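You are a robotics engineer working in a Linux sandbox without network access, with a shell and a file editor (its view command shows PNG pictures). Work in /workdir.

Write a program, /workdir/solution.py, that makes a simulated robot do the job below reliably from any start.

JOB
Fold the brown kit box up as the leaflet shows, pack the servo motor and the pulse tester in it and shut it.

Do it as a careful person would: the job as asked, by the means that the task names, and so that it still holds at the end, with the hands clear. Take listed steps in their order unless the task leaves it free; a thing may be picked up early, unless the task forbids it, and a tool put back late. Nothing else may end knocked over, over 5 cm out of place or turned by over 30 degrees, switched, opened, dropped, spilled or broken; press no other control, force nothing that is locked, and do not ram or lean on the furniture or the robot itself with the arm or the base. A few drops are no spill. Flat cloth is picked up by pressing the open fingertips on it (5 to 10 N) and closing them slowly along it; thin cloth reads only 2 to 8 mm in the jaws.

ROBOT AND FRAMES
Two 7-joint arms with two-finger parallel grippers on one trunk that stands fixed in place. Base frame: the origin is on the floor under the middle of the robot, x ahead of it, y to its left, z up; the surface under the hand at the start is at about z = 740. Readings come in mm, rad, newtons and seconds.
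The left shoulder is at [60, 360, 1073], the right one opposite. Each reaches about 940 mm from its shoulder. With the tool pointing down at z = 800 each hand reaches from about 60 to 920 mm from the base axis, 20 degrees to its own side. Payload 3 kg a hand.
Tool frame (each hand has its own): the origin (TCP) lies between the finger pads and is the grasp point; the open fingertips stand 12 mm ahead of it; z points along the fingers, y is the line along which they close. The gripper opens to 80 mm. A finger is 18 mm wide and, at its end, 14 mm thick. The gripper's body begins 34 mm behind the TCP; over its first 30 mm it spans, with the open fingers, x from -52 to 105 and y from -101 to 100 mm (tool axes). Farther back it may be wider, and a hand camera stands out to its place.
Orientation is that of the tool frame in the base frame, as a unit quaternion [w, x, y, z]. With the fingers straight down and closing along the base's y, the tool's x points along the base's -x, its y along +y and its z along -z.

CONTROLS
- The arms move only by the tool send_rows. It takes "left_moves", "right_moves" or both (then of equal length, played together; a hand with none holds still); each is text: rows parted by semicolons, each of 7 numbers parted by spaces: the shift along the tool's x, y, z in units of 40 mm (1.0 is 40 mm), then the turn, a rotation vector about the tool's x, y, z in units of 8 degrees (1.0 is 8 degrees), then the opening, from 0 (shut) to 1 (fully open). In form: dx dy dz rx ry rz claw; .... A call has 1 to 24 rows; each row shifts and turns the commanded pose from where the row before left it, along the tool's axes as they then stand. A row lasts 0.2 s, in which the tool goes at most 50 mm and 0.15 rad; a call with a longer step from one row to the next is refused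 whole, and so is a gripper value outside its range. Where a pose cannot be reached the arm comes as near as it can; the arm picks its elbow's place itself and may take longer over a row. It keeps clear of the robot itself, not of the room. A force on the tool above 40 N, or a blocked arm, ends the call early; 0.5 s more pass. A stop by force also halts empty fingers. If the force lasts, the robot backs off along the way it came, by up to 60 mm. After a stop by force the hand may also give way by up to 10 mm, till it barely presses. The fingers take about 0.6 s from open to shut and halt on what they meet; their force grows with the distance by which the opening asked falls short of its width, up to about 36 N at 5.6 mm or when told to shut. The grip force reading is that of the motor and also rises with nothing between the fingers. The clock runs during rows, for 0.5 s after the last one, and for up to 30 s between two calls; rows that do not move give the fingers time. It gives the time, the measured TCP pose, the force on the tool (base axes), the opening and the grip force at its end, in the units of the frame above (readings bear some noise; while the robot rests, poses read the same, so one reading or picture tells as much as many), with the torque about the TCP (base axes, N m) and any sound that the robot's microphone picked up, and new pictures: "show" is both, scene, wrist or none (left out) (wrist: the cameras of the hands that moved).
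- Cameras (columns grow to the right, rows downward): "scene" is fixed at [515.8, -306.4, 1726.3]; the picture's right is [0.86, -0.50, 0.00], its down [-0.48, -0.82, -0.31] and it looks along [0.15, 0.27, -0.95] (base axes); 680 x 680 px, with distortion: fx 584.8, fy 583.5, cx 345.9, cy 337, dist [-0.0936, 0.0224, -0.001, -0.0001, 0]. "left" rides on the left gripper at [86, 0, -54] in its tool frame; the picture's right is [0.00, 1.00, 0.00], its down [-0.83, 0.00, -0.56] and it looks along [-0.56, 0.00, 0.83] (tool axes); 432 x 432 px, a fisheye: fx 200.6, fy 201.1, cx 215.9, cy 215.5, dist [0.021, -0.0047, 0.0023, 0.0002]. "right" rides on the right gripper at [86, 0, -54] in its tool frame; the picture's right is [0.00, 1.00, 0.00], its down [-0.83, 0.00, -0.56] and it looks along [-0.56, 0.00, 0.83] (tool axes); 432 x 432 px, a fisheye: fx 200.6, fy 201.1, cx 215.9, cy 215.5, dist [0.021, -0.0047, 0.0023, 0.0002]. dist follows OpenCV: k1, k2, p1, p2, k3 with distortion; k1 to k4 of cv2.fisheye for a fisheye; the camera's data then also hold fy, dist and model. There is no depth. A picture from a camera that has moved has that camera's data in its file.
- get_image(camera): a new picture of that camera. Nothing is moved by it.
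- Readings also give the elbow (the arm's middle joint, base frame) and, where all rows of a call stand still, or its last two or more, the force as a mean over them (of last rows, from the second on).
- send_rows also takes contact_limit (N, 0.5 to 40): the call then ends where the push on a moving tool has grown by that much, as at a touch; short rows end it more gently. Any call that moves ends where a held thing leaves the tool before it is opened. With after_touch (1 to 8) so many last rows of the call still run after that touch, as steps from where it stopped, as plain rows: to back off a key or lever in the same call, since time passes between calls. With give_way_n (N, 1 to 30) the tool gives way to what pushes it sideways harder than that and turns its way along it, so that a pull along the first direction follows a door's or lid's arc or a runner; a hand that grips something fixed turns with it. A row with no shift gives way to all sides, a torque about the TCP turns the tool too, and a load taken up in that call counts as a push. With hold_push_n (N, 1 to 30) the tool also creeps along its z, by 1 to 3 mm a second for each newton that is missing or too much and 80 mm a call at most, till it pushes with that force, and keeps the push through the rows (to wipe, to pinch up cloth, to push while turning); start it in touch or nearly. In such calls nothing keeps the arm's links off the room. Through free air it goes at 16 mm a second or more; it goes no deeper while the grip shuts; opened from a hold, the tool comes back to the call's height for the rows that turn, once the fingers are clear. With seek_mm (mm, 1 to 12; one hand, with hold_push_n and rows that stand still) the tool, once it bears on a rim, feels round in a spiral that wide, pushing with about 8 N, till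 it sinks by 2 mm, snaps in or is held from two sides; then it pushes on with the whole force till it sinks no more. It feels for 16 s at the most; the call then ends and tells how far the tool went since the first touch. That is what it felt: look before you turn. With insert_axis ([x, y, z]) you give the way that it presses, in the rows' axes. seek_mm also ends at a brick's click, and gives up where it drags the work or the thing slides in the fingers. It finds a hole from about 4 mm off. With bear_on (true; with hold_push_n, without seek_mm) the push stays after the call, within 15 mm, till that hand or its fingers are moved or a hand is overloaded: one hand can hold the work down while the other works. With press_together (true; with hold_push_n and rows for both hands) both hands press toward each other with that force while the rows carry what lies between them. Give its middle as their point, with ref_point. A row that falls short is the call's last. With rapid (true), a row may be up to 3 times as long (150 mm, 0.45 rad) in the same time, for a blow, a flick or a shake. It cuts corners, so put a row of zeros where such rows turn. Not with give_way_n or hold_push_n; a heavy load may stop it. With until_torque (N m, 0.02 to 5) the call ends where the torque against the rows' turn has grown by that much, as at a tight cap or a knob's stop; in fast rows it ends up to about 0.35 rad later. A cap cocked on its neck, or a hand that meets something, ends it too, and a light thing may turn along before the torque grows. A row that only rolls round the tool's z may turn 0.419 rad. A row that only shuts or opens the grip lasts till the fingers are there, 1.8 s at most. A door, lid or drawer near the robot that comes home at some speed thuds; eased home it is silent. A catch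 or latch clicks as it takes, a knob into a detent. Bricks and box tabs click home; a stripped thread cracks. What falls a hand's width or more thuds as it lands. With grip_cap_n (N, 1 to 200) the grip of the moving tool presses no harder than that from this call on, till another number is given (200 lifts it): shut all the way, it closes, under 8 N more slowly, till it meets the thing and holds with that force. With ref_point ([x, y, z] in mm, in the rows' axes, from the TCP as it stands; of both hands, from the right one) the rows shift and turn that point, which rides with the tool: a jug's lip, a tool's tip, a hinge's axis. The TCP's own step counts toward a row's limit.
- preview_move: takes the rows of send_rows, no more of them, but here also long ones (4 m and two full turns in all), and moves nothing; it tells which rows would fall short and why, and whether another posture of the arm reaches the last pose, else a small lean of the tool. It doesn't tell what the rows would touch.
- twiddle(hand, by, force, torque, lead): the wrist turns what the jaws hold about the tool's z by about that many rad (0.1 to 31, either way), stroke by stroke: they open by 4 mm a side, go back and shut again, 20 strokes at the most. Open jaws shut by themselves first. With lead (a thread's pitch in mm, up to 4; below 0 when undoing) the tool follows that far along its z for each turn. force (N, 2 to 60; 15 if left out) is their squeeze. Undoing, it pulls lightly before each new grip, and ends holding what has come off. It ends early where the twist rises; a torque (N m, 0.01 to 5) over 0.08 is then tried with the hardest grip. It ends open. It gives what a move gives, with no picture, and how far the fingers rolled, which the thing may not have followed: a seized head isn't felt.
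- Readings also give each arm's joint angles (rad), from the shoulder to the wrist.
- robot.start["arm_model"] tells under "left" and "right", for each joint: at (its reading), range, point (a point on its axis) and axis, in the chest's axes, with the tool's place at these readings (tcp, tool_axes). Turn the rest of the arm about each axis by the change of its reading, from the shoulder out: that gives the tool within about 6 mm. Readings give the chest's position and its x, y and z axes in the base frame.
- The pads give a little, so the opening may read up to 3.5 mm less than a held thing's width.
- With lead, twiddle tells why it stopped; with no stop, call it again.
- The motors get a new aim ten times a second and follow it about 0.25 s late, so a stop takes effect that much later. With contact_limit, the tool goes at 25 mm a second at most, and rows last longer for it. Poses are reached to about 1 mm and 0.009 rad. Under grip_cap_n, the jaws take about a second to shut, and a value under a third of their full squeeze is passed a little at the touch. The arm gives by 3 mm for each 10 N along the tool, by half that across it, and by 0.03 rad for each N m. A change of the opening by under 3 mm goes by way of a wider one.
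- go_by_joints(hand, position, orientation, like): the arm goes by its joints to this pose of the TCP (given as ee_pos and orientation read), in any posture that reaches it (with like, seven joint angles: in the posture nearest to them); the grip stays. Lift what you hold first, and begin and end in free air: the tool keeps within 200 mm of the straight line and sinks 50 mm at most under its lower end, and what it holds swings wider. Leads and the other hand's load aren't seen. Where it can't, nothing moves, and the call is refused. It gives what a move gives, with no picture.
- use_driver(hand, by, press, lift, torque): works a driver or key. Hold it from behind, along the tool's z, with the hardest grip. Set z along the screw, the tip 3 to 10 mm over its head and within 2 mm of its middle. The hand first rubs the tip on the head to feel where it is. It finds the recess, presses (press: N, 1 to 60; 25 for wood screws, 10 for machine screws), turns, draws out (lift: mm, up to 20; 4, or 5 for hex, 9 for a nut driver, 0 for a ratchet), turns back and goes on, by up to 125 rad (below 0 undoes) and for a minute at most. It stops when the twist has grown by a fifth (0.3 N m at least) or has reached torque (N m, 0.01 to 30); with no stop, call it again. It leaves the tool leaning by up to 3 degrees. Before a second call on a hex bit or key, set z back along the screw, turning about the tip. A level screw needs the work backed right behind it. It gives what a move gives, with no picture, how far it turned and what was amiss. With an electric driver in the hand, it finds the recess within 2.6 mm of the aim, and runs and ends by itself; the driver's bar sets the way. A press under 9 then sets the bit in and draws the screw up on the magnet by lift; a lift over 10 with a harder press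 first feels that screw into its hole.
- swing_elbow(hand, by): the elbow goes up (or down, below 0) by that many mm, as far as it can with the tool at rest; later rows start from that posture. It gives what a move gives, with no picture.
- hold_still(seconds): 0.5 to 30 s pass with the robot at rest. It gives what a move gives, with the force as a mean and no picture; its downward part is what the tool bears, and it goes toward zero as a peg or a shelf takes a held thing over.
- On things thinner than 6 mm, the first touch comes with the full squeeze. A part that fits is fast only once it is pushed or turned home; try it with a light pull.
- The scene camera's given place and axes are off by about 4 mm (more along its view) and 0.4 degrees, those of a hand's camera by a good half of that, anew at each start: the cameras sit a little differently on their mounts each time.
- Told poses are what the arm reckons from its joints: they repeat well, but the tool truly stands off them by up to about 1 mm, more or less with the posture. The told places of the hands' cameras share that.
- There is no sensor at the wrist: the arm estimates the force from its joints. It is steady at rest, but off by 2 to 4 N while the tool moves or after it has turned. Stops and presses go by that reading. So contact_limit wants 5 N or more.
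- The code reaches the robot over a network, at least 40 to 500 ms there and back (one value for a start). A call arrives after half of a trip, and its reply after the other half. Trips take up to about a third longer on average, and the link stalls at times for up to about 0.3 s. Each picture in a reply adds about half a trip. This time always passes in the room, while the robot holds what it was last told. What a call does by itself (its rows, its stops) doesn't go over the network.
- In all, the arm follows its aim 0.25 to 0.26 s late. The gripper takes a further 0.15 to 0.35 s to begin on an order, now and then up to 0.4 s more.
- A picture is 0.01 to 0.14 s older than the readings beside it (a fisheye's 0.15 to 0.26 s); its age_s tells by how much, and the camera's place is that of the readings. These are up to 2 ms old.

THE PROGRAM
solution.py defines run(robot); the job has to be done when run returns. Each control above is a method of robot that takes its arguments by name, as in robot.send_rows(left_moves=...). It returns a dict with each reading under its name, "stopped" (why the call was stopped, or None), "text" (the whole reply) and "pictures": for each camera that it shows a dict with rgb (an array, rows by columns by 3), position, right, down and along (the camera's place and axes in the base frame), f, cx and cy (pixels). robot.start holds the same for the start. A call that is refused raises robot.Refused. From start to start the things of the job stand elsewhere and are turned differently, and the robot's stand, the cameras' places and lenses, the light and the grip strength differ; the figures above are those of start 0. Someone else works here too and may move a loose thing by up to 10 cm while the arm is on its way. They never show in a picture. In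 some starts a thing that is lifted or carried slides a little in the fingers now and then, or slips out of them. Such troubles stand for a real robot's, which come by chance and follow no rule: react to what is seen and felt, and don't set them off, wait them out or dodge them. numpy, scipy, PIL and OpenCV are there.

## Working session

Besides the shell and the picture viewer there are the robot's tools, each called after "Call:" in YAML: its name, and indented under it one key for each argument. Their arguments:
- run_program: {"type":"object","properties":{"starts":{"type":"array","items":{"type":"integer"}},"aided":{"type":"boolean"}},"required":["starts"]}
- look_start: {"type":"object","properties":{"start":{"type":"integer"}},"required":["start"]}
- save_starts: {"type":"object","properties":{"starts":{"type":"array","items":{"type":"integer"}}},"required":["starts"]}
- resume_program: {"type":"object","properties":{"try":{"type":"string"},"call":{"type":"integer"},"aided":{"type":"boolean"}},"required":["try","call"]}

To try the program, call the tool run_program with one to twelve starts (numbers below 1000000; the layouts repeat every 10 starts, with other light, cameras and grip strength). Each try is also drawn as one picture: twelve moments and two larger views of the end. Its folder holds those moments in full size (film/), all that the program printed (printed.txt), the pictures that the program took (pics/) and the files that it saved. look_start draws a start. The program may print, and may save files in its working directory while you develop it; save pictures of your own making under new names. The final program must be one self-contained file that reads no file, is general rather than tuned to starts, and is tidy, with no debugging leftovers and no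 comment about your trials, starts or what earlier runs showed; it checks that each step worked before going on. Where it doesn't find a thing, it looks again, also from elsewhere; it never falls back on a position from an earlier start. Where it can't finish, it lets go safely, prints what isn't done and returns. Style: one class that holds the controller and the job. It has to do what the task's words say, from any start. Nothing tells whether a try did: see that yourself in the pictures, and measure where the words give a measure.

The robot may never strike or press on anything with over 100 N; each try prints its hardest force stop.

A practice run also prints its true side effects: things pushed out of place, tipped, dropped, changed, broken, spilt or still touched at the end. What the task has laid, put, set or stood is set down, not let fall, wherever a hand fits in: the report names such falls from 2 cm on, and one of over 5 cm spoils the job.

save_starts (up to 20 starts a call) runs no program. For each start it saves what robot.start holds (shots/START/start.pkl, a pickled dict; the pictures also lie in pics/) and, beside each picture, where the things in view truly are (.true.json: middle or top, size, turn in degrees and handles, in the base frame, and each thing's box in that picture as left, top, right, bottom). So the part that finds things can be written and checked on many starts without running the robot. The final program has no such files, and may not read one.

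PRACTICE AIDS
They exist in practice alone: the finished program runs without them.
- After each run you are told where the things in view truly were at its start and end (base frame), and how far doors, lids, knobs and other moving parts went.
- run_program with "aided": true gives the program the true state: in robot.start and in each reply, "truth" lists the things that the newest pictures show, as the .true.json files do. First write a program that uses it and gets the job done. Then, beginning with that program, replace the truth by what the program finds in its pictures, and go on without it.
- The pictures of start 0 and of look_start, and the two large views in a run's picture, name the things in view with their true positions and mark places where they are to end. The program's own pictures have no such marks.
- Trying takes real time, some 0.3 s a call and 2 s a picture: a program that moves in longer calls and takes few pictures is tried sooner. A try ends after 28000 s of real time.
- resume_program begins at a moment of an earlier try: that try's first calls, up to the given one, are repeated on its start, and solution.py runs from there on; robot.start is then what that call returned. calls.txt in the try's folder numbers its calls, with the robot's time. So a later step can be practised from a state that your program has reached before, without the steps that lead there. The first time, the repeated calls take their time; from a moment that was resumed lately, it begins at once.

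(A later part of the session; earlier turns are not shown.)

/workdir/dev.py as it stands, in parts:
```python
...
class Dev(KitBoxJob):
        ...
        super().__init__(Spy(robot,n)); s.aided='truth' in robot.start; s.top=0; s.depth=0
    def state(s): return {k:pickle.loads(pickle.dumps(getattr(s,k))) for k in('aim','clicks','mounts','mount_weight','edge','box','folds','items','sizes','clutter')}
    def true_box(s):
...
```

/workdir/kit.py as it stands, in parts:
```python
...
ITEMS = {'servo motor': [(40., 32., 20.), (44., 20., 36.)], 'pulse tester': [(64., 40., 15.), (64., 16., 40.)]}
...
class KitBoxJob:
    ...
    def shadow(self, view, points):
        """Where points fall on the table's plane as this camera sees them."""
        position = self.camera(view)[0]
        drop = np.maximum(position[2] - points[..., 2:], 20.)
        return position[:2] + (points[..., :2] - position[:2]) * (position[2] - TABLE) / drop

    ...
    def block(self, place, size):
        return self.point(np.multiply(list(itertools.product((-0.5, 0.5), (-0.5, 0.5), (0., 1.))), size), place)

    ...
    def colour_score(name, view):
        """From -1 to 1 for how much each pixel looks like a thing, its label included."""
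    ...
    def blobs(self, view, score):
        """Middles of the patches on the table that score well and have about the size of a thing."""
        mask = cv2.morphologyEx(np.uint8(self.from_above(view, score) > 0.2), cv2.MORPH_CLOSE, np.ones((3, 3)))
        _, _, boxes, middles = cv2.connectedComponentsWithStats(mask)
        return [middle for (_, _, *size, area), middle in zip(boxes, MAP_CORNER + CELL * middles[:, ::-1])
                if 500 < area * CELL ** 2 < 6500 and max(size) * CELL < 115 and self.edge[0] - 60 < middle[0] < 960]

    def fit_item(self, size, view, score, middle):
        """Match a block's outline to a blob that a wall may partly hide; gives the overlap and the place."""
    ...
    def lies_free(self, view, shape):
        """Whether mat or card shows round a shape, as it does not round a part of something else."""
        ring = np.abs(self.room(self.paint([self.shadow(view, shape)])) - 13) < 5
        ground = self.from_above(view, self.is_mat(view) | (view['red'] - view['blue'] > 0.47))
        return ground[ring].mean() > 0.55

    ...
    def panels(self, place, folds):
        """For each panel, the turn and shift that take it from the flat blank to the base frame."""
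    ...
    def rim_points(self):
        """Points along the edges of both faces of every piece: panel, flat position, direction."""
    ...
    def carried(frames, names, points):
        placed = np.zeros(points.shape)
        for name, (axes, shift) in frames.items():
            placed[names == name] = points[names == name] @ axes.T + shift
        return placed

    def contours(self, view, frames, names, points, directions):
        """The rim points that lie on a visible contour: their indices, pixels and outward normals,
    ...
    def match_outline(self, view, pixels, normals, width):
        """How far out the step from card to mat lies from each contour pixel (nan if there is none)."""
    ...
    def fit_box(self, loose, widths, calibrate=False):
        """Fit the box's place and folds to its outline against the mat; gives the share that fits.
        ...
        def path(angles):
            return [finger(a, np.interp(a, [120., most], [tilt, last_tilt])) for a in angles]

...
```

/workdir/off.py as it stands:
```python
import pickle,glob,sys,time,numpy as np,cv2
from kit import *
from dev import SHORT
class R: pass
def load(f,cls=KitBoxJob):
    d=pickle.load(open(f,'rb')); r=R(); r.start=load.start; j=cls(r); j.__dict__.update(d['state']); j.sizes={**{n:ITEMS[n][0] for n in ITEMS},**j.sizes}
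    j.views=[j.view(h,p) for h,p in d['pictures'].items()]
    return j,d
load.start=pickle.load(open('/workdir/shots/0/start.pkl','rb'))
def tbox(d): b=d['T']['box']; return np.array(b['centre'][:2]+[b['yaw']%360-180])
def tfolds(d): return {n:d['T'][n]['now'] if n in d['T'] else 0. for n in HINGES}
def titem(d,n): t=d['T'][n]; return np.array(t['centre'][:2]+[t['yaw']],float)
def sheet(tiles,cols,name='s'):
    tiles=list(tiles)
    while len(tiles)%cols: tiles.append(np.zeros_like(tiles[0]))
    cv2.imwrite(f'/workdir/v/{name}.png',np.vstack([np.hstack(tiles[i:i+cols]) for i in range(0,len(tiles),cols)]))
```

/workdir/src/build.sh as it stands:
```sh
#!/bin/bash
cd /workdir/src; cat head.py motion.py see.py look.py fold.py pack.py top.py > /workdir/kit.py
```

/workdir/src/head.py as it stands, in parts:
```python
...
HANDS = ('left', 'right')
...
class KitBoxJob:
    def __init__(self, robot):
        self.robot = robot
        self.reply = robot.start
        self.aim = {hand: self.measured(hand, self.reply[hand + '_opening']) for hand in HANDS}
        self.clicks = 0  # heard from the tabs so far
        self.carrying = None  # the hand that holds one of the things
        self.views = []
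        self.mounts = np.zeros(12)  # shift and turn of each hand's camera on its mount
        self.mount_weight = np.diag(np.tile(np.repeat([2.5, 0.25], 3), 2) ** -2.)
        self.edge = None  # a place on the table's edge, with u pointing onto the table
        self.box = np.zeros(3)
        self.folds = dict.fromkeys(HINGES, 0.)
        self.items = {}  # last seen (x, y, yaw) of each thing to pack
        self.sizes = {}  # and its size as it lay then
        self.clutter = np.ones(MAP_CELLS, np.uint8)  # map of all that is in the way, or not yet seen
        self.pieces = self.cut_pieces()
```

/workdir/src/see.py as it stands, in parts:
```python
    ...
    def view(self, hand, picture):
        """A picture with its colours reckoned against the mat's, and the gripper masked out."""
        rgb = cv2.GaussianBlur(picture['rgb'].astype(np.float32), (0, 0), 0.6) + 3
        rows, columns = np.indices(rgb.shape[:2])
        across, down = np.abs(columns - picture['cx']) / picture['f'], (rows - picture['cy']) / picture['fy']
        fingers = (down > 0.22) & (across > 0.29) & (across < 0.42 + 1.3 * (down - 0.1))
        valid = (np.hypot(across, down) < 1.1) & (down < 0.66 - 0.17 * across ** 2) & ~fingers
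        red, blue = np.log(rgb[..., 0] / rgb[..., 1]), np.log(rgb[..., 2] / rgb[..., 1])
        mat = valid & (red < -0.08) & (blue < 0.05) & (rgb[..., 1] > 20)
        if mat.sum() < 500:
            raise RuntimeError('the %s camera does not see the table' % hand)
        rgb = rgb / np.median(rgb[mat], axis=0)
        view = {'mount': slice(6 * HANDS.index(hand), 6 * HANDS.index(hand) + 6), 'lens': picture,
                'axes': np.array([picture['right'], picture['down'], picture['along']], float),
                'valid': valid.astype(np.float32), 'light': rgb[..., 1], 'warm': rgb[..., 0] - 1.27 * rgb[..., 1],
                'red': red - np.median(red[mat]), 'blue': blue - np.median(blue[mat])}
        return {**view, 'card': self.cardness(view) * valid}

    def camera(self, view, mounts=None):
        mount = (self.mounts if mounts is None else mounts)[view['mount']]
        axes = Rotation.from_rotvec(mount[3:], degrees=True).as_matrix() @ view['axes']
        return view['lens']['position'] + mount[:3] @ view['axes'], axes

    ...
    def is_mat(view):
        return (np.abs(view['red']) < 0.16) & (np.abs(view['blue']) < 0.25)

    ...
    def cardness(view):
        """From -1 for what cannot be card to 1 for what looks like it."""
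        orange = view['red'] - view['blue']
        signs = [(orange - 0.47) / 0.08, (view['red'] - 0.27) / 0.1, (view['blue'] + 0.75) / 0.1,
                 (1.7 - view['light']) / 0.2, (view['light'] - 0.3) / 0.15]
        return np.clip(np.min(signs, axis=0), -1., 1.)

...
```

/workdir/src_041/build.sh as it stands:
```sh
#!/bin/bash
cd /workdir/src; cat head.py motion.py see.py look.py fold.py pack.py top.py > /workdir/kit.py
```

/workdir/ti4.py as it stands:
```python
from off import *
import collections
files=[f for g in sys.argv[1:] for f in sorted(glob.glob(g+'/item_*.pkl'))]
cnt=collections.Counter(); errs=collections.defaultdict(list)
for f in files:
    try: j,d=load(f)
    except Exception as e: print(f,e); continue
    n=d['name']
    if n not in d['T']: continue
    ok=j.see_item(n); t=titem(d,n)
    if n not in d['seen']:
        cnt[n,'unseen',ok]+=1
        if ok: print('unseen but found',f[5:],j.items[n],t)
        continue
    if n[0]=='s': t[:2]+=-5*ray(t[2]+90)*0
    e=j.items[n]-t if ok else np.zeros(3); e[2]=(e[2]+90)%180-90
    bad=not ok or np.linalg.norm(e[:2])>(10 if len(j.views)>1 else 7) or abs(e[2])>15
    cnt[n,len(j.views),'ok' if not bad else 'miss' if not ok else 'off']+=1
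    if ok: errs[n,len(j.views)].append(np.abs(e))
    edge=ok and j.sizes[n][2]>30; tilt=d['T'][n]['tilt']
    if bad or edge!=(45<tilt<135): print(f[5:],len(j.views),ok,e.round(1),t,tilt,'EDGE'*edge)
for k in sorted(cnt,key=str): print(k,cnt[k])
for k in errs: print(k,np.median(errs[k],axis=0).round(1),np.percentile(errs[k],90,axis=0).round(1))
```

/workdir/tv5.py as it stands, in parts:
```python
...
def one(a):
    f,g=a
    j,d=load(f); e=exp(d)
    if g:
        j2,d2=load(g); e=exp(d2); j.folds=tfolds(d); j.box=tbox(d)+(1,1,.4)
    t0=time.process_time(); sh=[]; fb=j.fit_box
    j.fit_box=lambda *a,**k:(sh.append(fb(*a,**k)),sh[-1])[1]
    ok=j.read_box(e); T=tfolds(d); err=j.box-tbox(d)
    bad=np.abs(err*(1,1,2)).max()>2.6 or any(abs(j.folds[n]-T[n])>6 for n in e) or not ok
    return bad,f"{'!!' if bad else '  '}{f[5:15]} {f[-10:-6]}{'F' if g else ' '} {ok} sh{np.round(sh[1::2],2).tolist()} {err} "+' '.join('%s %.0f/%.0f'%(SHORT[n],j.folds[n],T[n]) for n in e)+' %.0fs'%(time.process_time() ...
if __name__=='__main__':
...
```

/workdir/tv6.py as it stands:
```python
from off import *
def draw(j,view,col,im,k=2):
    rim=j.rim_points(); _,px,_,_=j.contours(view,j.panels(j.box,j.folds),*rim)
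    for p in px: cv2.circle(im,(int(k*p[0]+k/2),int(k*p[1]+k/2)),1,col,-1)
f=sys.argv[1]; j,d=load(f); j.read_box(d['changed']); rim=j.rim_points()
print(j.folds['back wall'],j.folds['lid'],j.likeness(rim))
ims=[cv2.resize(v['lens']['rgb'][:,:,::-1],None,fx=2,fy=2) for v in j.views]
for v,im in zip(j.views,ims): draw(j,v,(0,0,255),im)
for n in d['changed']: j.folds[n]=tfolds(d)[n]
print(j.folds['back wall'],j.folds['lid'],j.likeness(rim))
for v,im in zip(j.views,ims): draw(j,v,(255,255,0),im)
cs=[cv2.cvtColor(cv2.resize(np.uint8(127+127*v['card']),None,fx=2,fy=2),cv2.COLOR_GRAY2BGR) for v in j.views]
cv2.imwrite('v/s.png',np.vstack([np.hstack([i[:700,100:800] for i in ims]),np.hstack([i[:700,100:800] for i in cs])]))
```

```bash
cd /workdir; cp -r src src_047; python - <<'E'
import re
p='src/see.py'; s=open(p).read()
old=s[s.index("        red, blue = np.log(rgb[..., 0] / rgb[..., 1]), np.log"):s.index("    def camera(self")]
new='''        hue = np.log(rgb[..., 0] / rgb[..., 1])
        mat_hue = self.mat_hues.setdefault(hand, np.percentile(hue[valid], 15))
        mat = valid & (np.abs(hue - mat_hue) < 0.16) & (rgb[..., 1] > 20)
        if mat.sum() < 500:
            raise RuntimeError('the %s camera does not see the table' % hand)
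        red, green, blue = self.restored(rgb / np.median(rgb[mat], axis=0), rgb > 250)
        view = {'mount': slice(6 * HANDS.index(hand), 6 * HANDS.index(hand) + 6), 'lens': picture,
                'axes': np.array([picture['right'], picture['down'], picture['along']], float),
                'valid': valid.astype(np.float32), 'light': green, 'warm': red - 1.27 * green,
                'red': np.log(red / green), 'blue': np.log(blue / green)}
        return {**view, 'card': self.cardness(view) * valid}

    @staticmethod
    def restored(rgb, burnt):
        """The three channels; where red or green is burnt out, blue tells what a brown surface would give."""
        red, green, blue = np.moveaxis(rgb, 2, 0)
        green = np.where(burnt[..., 1] & (blue < 1.3), np.maximum(green, 1.11 * blue), green)
        red = np.where(burnt[..., 0], np.maximum(red, green * np.minimum(1.43 * green / blue, 1.58)), red)
        return red, green, blue

'''
s=s.replace(old,new); open(p,'w').write(s)
p='src/head.py'; s=open(p).read()
s=s.replace("        self.views = []\n","        self.views = []\n        self.mat_hues = {}  # log(red / green) of the mat in each camera, from its first picture\n"); open(p,'w').write(s)
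p='dev.py'; s=open(p).read()
s=s.replace("'items','sizes','clutter')","'items','sizes','clutter','mat_hues')"); open(p,'w').write(s)
p='off.py'; s=open(p).read()
s=s.replace("    j.views=[j.view(h,p)","""    if not j.mat_hues: j.mat_hues=dict(hues(os.path.dirname(f)))
    if GAIN:
        for h,p in d['pictures'].items():
            p['rgb']=np.uint8(np.clip(p['rgb']*GAIN*np.exp([CAST,0,-CAST])/level(os.path.dirname(f))[h],0,255)); j.mat_hues[h]+=CAST
            if BLUR: p['rgb']=cv2.GaussianBlur(p['rgb'],(0,0),BLUR)
    j.views=[j.view(h,p)""").replace("class R: pass","""class R: pass
import os,functools
GAIN,CAST,BLUR=(float(os.environ.get(k,0)) for k in('GAIN','CAST','BLUR'))
@functools.lru_cache
def first(r):
    r0=R(); r0.start=load.start; j=KitBoxJob(r0)
    f=[f for f in sorted(glob.glob(r+'/item_*.pkl')) if len(pickle.load(open(f,'rb'))['pictures'])==2][0]
    d=pickle.load(open(f,'rb')); vs={h:j.view(h,p) for h,p in d['pictures'].items()}
    return j.mat_hues,{h:np.median(v['lens']['rgb'][...,1][j.is_mat(v)&(v['valid']>0)]) for h,v in vs.items()}
def hues(r): return first(r)[0]
def level(r): return first(r)[1]""")
open(p,'w').write(s)
E
src/build.sh; cat > tx6.py <<'E'
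from off import *
o=[]
for r in sorted(glob.glob('runs/04[37]*')):
    f=sorted(glob.glob(r+'/item_*.pkl'))[0]; j,d=load(f)
    for h,v in zip(d['pictures'],j.views):
        val=v['valid']>0; mat=j.is_mat(v)&val; m=np.median(v['lens']['rgb'][mat]+3.,0)
        o.append((round(mat.sum()/val.sum(),2),round(j.mat_hues[h]-np.log(m[0]/m[1]),3)))
print(np.array(o).min(0),np.array(o).max(0))
E
python tx6.py; python tv6.py runs/047_start62/box_0225_x.pkl
```

```text
[ 0.2 -0. ] [0.4 0. ]
-1.3238970976465267 8.746625047070985 1795.6266
35.5 5.8 973.8918
```

View /workdir/v/s.png

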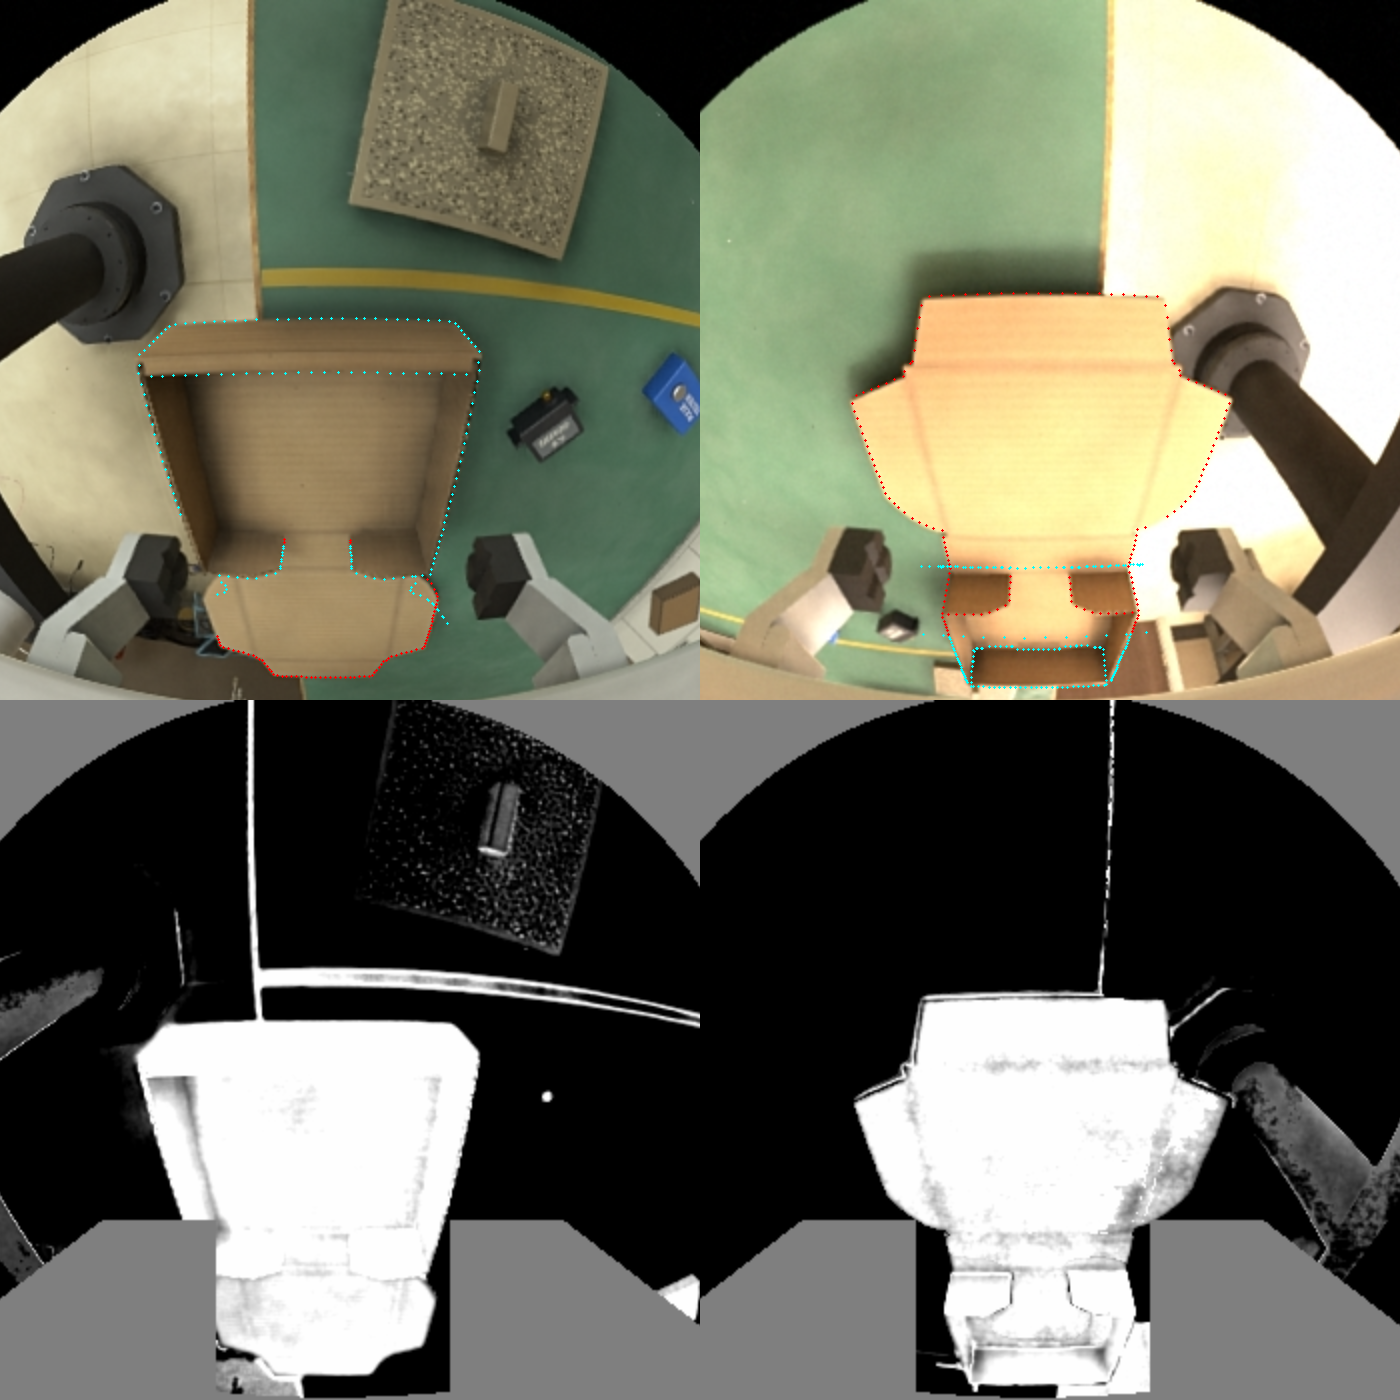

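```bash
cd /workdir; sed -i 's/np.percentile(hue\[valid\], 15)/np.percentile(hue[valid], 10)/' src/see.py; src/build.sh; time python tv5.py s '047_start62' '047_start6[04]'; echo GAIN; time GAIN=195 CAST=0.08 python tv5.py s '047_start6[04]'
```

```text
!!047_start6 0171  True sh[0.82, 0.82] [ 0.3 -1.  -0.6] bw 0/36 lid 7/5 2s
!!047_start6 0218  True sh[0.91, 0.91] [ 1.  -0.9 -0.5] bw 36/90 lid 16/16 2s
!!047_start6 0105  True sh[0.88, 0.86] [-0.2  0.   0. ] fw 51/50 wt 33/28 iw -6/2 4s
!!047_start6 0147  True sh[0.85, 0.85] [-1.3 -0.7  0.1] fw 89/90 wt 69/80 iw 92/99 fs 90/89 ns 89/89 6s
!!047_start6 0214  True sh[0.81, 0.81] [-0.6 -1.3  0.1] bw 34/-0 lid 18/16 2s
!!047_start6 0225  True sh[0.82, 0.82] [-0.6 -1.5 -0.6] bw -1/36 lid 9/6 2s
!!047_start6 0132  True sh[0.93, 0.9] [ 1.1  0.8 -0.2] fw 50/50 wt 38/28 iw -10/2 3s
!!047_start6 0170  True sh[0.91, 0.92] [ 1.2  0.  -0.1] fw 89/90 wt 71/81 iw 82/98 fs 90/89 ns 90/89 6s
!!047_start6 0207  True sh[0.87, 0.87] [ 1.3 -0.3 -0.5] bw -1/36 lid 9/6 3s
!!047_start6 0254  True sh[0.89, 0.89] [ 1.  -0.5 -0.4] bw 36/90 lid 17/17 3s
62 cases
GAIN
!!047_start6 0171  True sh[0.83, 0.83] [ 0.3 -1.1 -0.6] bw -1/36 lid 8/5 2s
!!047_start6 0218  True sh[0.92, 0.92] [ 1.  -0.9 -0.5] bw 36/90 lid 16/16 2s
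!!047_start6 0132  True sh[0.93, 0.9] [ 1.   0.7 -0.2] fw 50/50 wt 37/28 iw -9/2 2s
!!047_start6 0170  True sh[0.92, 0.93] [ 1.1 -0.1 -0.1] fw 89/90 wt 71/81 iw 82/98 fs 90/89 ns 90/89 4s
!!047_start6 0207  True sh[0.88, 0.88] [ 1.3 -0.4 -0.4] bw -3/36 lid 10/6 2s
!!047_start6 0254  True sh[0.89, 0.89] [ 1.  -0.5 -0.4] bw 36/90 lid 17/17 3s
40 cases
real	1m6.853s
user	2m10.795s
sys	0m0.516s

real	0m37.947s
user	1m13.311s
sys	0m0.263s
```

```bash
cd /workdir; (echo NOMINAL; python ti4.py 'runs/047*' > v/o1.txt 2>&1) & (GAIN=195 CAST=0.08 python ti4.py 'runs/047*[04-9]' > v/o2.txt 2>&1); wait; (GAIN=55 CAST=-0.15 python ti4.py 'runs/047*[04-9]' > v/o3.txt 2>&1) & (GAIN=170 BLUR=1.3 python ti4.py 'runs/047*[04-9]' > v/o4.txt 2>&1); wait; for i in 1 2 3 4; do echo == $i; tail -n 28 v/o$i.txt | cut -c1-150; done
```

```text
NOMINAL
== 1
047_start53/item_0190_s.pkl 2 True [-3.  -1.1 16. ] [756. 218. -95.] 0 
047_start62/item_0013_s.pkl 2 False [0. 0. 0.] [893. -98.  45.] 0 
047_start62/item_0149_s.pkl 2 False [0. 0. 0.] [893. -98.  45.] 0 
047_start68/item_0008_s.pkl 2 False [0. 0. 0.] [846. 310. 101.] 0 
047_start68/item_0143_s.pkl 2 False [0. 0. 0.] [846. 310. 101.] 0 
047_start68/item_0147_s.pkl 2 False [0. 0. 0.] [846. 310. 101.] 0 
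047_start68/item_0230_s.pkl 2 False [0. 0. 0.] [846. 310. 101.] 0 
('pulse tester', 1, 'ok') 28
('pulse tester', 2, 'ok') 50
('servo motor', 1, 'ok') 28
('servo motor', 2, 'miss') 6
('servo motor', 2, 'off') 1
('servo motor', 2, 'ok') 51
('pulse tester', 2) [1.1 0.9 0. ] [2.6 1.8 1. ]
('servo motor', 2) [2.5 1.9 3. ] [ 4.8  4.  11. ]
('servo motor', 1) [2.9 0.9 1. ] [3.9 3.5 2.3]
('pulse tester', 1) [0.6 0.8 0. ] [1.  1.3 1. ]
== 2
047_start66/item_0264_s.pkl 1 False [0. 0. 0.] [577. -77. -97.] 0 
047_start68/item_0008_s.pkl 2 False [0. 0. 0.] [846. 310. 101.] 0 
047_start68/item_0143_s.pkl 2 True [17.   2.4 81. ] [846. 310. 101.] 0 
047_start68/item_0147_s.pkl 2 False [0. 0. 0.] [846. 310. 101.] 0 
047_start68/item_0230_s.pkl 2 False [0. 0. 0.] [846. 310. 101.] 0 
('pulse tester', 1, 'ok') 22
('pulse tester', 2, 'ok') 32
('servo motor', 1, 'miss') 1
('servo motor', 1, 'ok') 20
('servo motor', 2, 'miss') 3
('servo motor', 2, 'off') 1
('servo motor', 2, 'ok') 33
('pulse tester', 2) [1.2 0.9 1. ] [2.7 1.6 2.8]
('servo motor', 2) [2.2 1.7 3. ] [ 6.   4.5 11. ]
('servo motor', 1) [2.7 0.6 2. ] [3.6 3.5 3. ]
('pulse tester', 1) [0.5 0.7 0. ] [1.5 1.8 1. ]
== 3
047_start68/item_0008_s.pkl 2 False [0. 0. 0.] [846. 310. 101.] 0 
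047_start68/item_0143_s.pkl 2 False [0. 0. 0.] [846. 310. 101.] 0 
047_start68/item_0147_s.pkl 2 True [17.2  1.1 81. ] [846. 310. 101.] 0 
047_start68/item_0230_s.pkl 2 False [0. 0. 0.] [846. 310. 101.] 0 
('pulse tester', 1, 'ok') 22
('pulse tester', 2, 'ok') 32
('servo motor', 1, 'ok') 21
('servo motor', 2, 'miss') 3
('servo motor', 2, 'off') 1
('servo motor', 2, 'ok') 33
('pulse tester', 2) [1.2 0.9 1. ] [2.8 1.5 2.8]
('servo motor', 2) [1.6 1.6 3.5] [ 5.9  4.3 10.7]
('servo motor', 1) [2.7 0.5 1. ] [3.9 3.5 3. ]
('pulse tester', 1) [0.5 0.6 0. ] [1.2 1.3 1. ]
== 4
047_start68/item_0008_s.pkl 2 False [0. 0. 0.] [846. 310. 101.] 0 
047_start68/item_0143_s.pkl 2 False [0. 0. 0.] [846. 310. 101.] 0 
047_start68/item_0147_s.pkl 2 False [0. 0. 0.] [846. 310. 101.] 0 
047_start68/item_0230_s.pkl 2 False [0. 0. 0.] [846. 310. 101.] 0 
('pulse tester', 1, 'ok') 22
('pulse tester', 2, 'ok') 32
('servo motor', 1, 'ok') 21
('servo motor', 2, 'miss') 4
('servo motor', 2, 'ok') 33
('pulse tester', 2) [1.2 0.9 1. ] [2.9 1.7 2.8]
('servo motor', 2) [1.6 1.9 5. ] [ 6.2  4.5 11. ]
('servo motor', 1) [2.7 0.6 1. ] [3.9 3.4 2. ]
('pulse tester', 1) [0.6 0.8 1. ] [1.  1.4 1. ]
```

```bash
cd /workdir; cat > tx7.py <<'E'
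from off import *
j,d=load(sys.argv[1]); n=d['name']; v=j.views[0]; sc=j.colour_score(n,v)
for m in j.blobs(v,sc):
    for size in ITEMS[n]:
        o,p=j.fit_item(size,v,sc,m); print(m,o,p,j.lies_free(v,j.block(p,size)))
g=lambda a:cv2.cvtColor(np.uint8(np.clip(127+127*a,0,255)),cv2.COLOR_GRAY2BGR)
sheet([v['lens']['rgb'][:,:,::-1],g(sc),g(v['card']),g(v['light']-1)],4)
E
GAIN=195 CAST=0.08 python tx7.py runs/047_start66/item_0264_s.pkl
```

```text
(no output)
```

View /workdir/v/s.png

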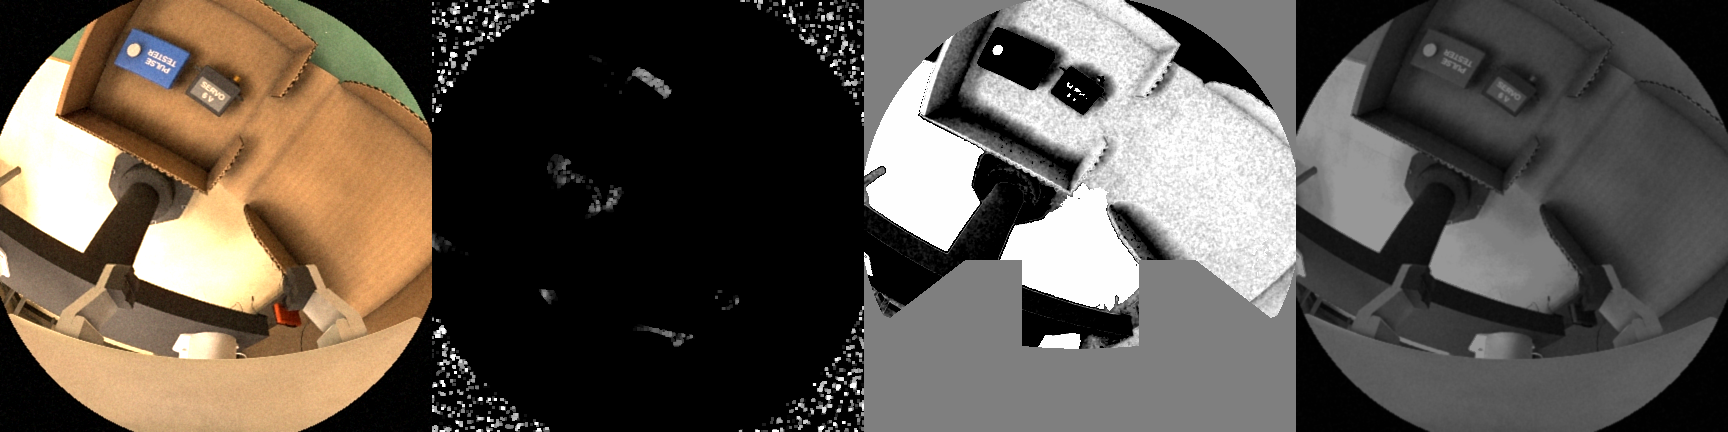

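```bash
cd /workdir; python - <<'E'
p='src/see.py'; s=open(p).read()
s=s.replace("        hue = np.log(rgb[..., 0] / rgb[..., 1])\n","        hue, burnt = np.log(rgb[..., 0] / rgb[..., 1]), rgb > 250\n")
s=s.replace("(np.abs(hue - mat_hue) < 0.16) & (rgb[..., 1] > 20)\n","(np.abs(hue - mat_hue) < 0.12) & (rgb[..., 1] > 20) & ~burnt[..., 0]\n")
s=s.replace("axis=0), rgb > 250)","axis=0), burnt)")
open(p,'w').write(s)
E
src/build.sh; GAIN=195 CAST=0.08 python tx7.py runs/047_start66/item_0264_s.pkl
(python ti4.py 'runs/047*' > v/o1.txt 2>&1) & (GAIN=195 CAST=0.1 python ti4.py 'runs/047*[04-9]' > v/o2.txt 2>&1); wait; for i in 1 2; do echo == $i; tail -n 28 v/o$i.txt | cut -c1-150; done; sed -i 's/{f\[5:15\]}/{f[5:16]}/' tv5.py; GAIN=190 CAST=0.1 BLUR=1.0 python tv5.py s '047_start6[6789]' | grep -v -e '/36 lid' -e '/90 lid' -e '/-0 lid' -e ' wt '
```

```text
[573.4 -76.3] 0.8679706601466992 [573.4 -76.5  84. ] True
[573.4 -76.3] 0.6302816901408451 [573.3 -78.5 100. ] True
== 1
047_start53/item_0190_s.pkl 2 True [-3.  -1.1 16. ] [756. 218. -95.] 0 
047_start62/item_0013_s.pkl 2 False [0. 0. 0.] [893. -98.  45.] 0 
047_start62/item_0149_s.pkl 2 False [0. 0. 0.] [893. -98.  45.] 0 
047_start68/item_0008_s.pkl 2 False [0. 0. 0.] [846. 310. 101.] 0 
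047_start68/item_0143_s.pkl 2 False [0. 0. 0.] [846. 310. 101.] 0 
047_start68/item_0147_s.pkl 2 False [0. 0. 0.] [846. 310. 101.] 0 
047_start68/item_0230_s.pkl 2 False [0. 0. 0.] [846. 310. 101.] 0 
('pulse tester', 1, 'ok') 28
('pulse tester', 2, 'ok') 50
('servo motor', 1, 'ok') 28
('servo motor', 2, 'miss') 6
('servo motor', 2, 'off') 1
('servo motor', 2, 'ok') 51
('pulse tester', 2) [1.1 0.9 0. ] [2.6 1.8 1. ]
('servo motor', 2) [2.5 1.9 3. ] [ 4.9  4.  11. ]
('servo motor', 1) [2.9 0.9 1. ] [3.9 3.5 2.3]
('pulse tester', 1) [0.5 0.8 0. ] [1.2 1.5 1. ]
== 2
047_start68/item_0008_s.pkl 2 False [0. 0. 0.] [846. 310. 101.] 0 
047_start68/item_0143_s.pkl 2 True [16.9  2.4 81. ] [846. 310. 101.] 0 
047_start68/item_0147_s.pkl 2 False [0. 0. 0.] [846. 310. 101.] 0 
047_start68/item_0230_s.pkl 2 False [0. 0. 0.] [846. 310. 101.] 0 
('pulse tester', 1, 'ok') 22
('pulse tester', 2, 'ok') 32
('servo motor', 1, 'ok') 21
('servo motor', 2, 'miss') 3
('servo motor', 2, 'off') 1
('servo motor', 2, 'ok') 33
('pulse tester', 2) [1.2 0.9 1. ] [2.7 1.6 2.8]
('servo motor', 2) [2.2 1.7 3. ] [ 5.7  4.5 11. ]
('servo motor', 1) [2.8 0.6 1. ] [3.8 3.5 3. ]
('pulse tester', 1) [0.6 0.8 0. ] [1.2 1.8 1. ]
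!!047_start66 0022  False sh[0.3, 0.3] [ 0.   1.1 -0.6]  1s
!!047_start66 0280  True sh[0.97, 0.71] [-0.7 -0.2 -0.1] bw 91/88 lid 88/94 flap 86/86 4s
!!047_start68 0012  False sh[0.31, 0.0] [ 1.  -0.2  0.1]  1s
!!047_start69 0186  True sh[0.72, 0.72] [ 0.2 -0.8  0.4] bw -2/35 lid 9/5 3s
82 cases
```

```bash
cd /workdir; cat > tx8.py <<'E'
from off import *
for f in sys.argv[1:]:
    j,d=load(f); sh=j.fit_box((),(8.,5.,3.)); sh=j.fit_box((),(4.,3.)); print(f,round(sh,2),end=' | ')
print()
sheet([v['lens']['rgb'][:,:,::-1] for v in j.views]+[cv2.cvtColor(np.uint8(np.clip(v['red']*400,0,255)),cv2.COLOR_GRAY2BGR) for v in j.views],4)
E
F="runs/047_start66/box_0022_x.pkl runs/047_start68/box_0012_x.pkl"
python tx8.py $F; GAIN=100 BLUR=1 python tx8.py $F;  GAIN=190 python tx8.py $F; GAIN=100 CAST=0.1 python tx8.py $F; GAIN=190 CAST=0.1 python tx8.py $F;GAIN=190 CAST=0.1 BLUR=1 python tx8.py $F
```

```text
runs/047_start66/box_0022_x.pkl 0.49 | runs/047_start68/box_0012_x.pkl 0.53 | 
runs/047_start66/box_0022_x.pkl 0.49 | runs/047_start68/box_0012_x.pkl 0.53 | 
runs/047_start66/box_0022_x.pkl 0.43 | runs/047_start68/box_0012_x.pkl 0.51 | 
runs/047_start66/box_0022_x.pkl 0.49 | runs/047_start68/box_0012_x.pkl 0.53 | 
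runs/047_start66/box_0022_x.pkl 0.38 | runs/047_start68/box_0012_x.pkl 0.47 | 
runs/047_start66/box_0022_x.pkl 0.3 | runs/047_start68/box_0012_x.pkl 0.31 | 
```

View /workdir/v/s.png

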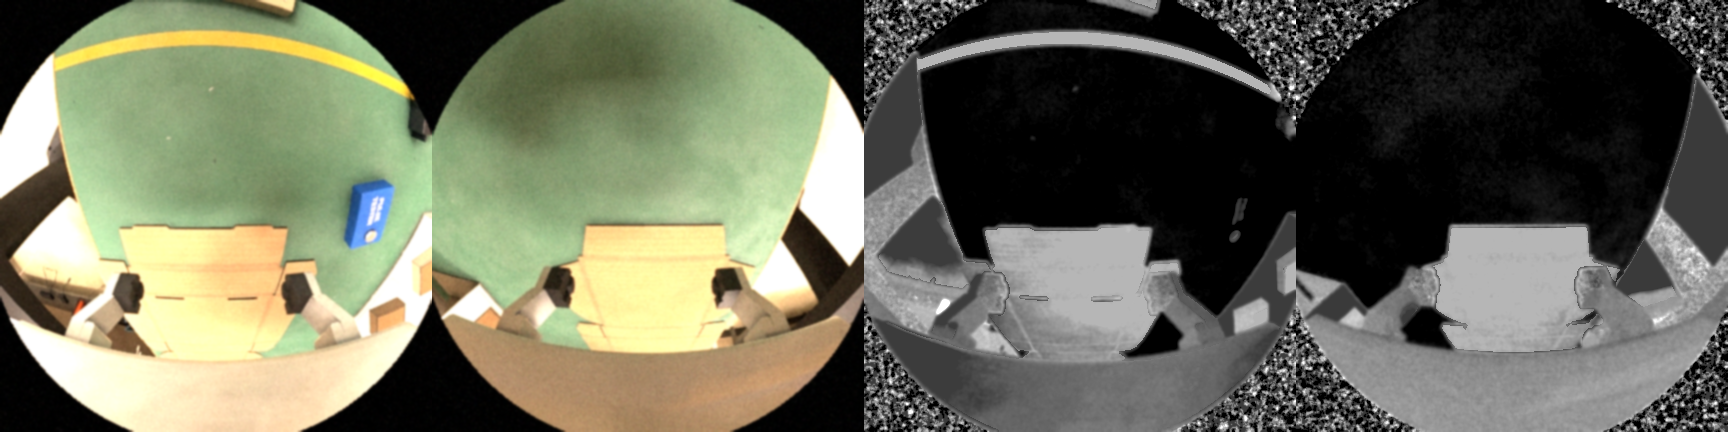

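```bash
cd /workdir; cat > tx9.py <<'E'
import os; os.environ['OMP_NUM_THREADS']=os.environ['OPENBLAS_NUM_THREADS']='1'
from off import *
from multiprocessing import Pool
def one(f):
    d=pickle.load(open(f,'rb'))
    if d['changed']: return None
    j,d=load(f); low=j.views[0]['lens']['position'][2]<900
    j.fit_box((),(8.,5.,3.)); sh=j.fit_box((),(4.,3.)); e=j.box-tbox(d)
    return low,round(float(sh),2),f[5:16]+f[-10:-6],np.abs(e*(1,1,2)).max().round(1)
if __name__=='__main__':
    fs=sorted(f for g in sys.argv[1:] for f in glob.glob('runs/'+g+'/box_*.pkl'))
    with Pool(2) as p: rs=[r for r in p.map(one,fs) if r]
    for low in (True,False):
        q=sorted(r[1:] for r in rs if r[0]==low); print(low,len(q),[r[0] for r in q]); print([(r[1],float(r[2])) for r in q[:4]],'worst err',max(float(r[2]) for r in q))
E
python tx9.py '04[137]*'
```

```text
True 30 [0.46, 0.46, 0.47, 0.47, 0.47, 0.47, 0.47, 0.48, 0.48, 0.48, 0.48, 0.48, 0.49, 0.49, 0.49, 0.5, 0.5, 0.5, 0.5, 0.5, 0.5, 0.51, 0.52, 0.52, 0.52, 0.52, 0.52, 0.52, 0.53, 0.55]
[('041_start380010', 1.4), ('043_start580010', 0.8), ('041_start330012', 1.5), ('041_start370024', 0.7)] worst err 1.6
False 127 [0.46, 0.47, 0.48, 0.48, 0.48, 0.64, 0.65, 0.66, 0.7, 0.7, 0.71, 0.71, 0.71, 0.71, 0.72, 0.72, 0.72, 0.72, 0.72, 0.72, 0.72, 0.72, 0.72, 0.72, 0.72, 0.72, 0.72, 0.72, 0.72, 0.73, 0.73, 0.73, 0.73, 0.73, 0.74, 0.74, 0.77, 0.78, 0.79, 0.79, 0.8, 0.8, 0.81, 0.81, 0.82, 0.82, 0.82, 0.84, 0.84, 0.84, 0.84, 0.84, 0.85, 0.85, 0.85, 0.85, 0.85, 0.86, 0.86, 0.86, 0.87, 0.87, 0.87, 0.88, 0.88, 0.88, 0.88, 0.89, 0.89, 0.89, 0.89, 0.89, 0.89, 0.89, 0.89, 0.89, 0.89, 0.89, 0.89, 0.9, 0.9, 0.9, 0.9, 0.91, 0.91, 0.91, 0.92, 0.92, 0.93, 0.93, 0.93, 0.94, 0.94, 0.94, 0.94, 0.95, 0.95, 0.95, 0.95, 0.95, 0.95, 0.96, 0.96, 0.96, 0.96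, 0.96, 0.96, 0.96, 0.96, 0.96, 0.97, 0.97, 0.97, 0.97, 0.97, 0.97, 0.97, 0.97, 0.97, 0.97, 0.97, 0.97, 0.97, 0.97, 0.98, 0.98, 0.98]
[('047_start620246', 1.3), ('047_start620230', 1.7), ('047_start620262', 1.3), ('047_start620278', 0.8)] worst err 2.2
```

```bash
cd /workdir; cat > tx10.py <<'E'
from off import *
j,d=load(sys.argv[1]); j.fit_box((),(8.,5.,3.)); rim=j.rim_points(); fr=j.panels(j.box,j.folds); ims=[]
for v in j.views:
    keep,px,nm,backed=j.contours(v,fr,*rim); on=j.shadow(v,j.carried(fr,*rim[:2])[keep])[:,0]>j.edge[0]+15
    px,nm=px[on&~backed],nm[on&~backed]; f=j.match_outline(v,px,nm,3.); im=cv2.resize(v['lens']['rgb'][:,:,::-1],None,fx=3,fy=3)
    for p,x in zip(px,f): cv2.circle(im,(int(3*p[0]+1),int(3*p[1]+1)),2,(0,255,0) if abs(x)<1.2 else (0,0,255) if np.isnan(x) else (255,0,0),-1)
    ims.append(im[600:1100,250:1050])
sheet(ims,2)
E
python tx10.py runs/047_start66/box_0022_x.pkl
```

```text
(no output)
```

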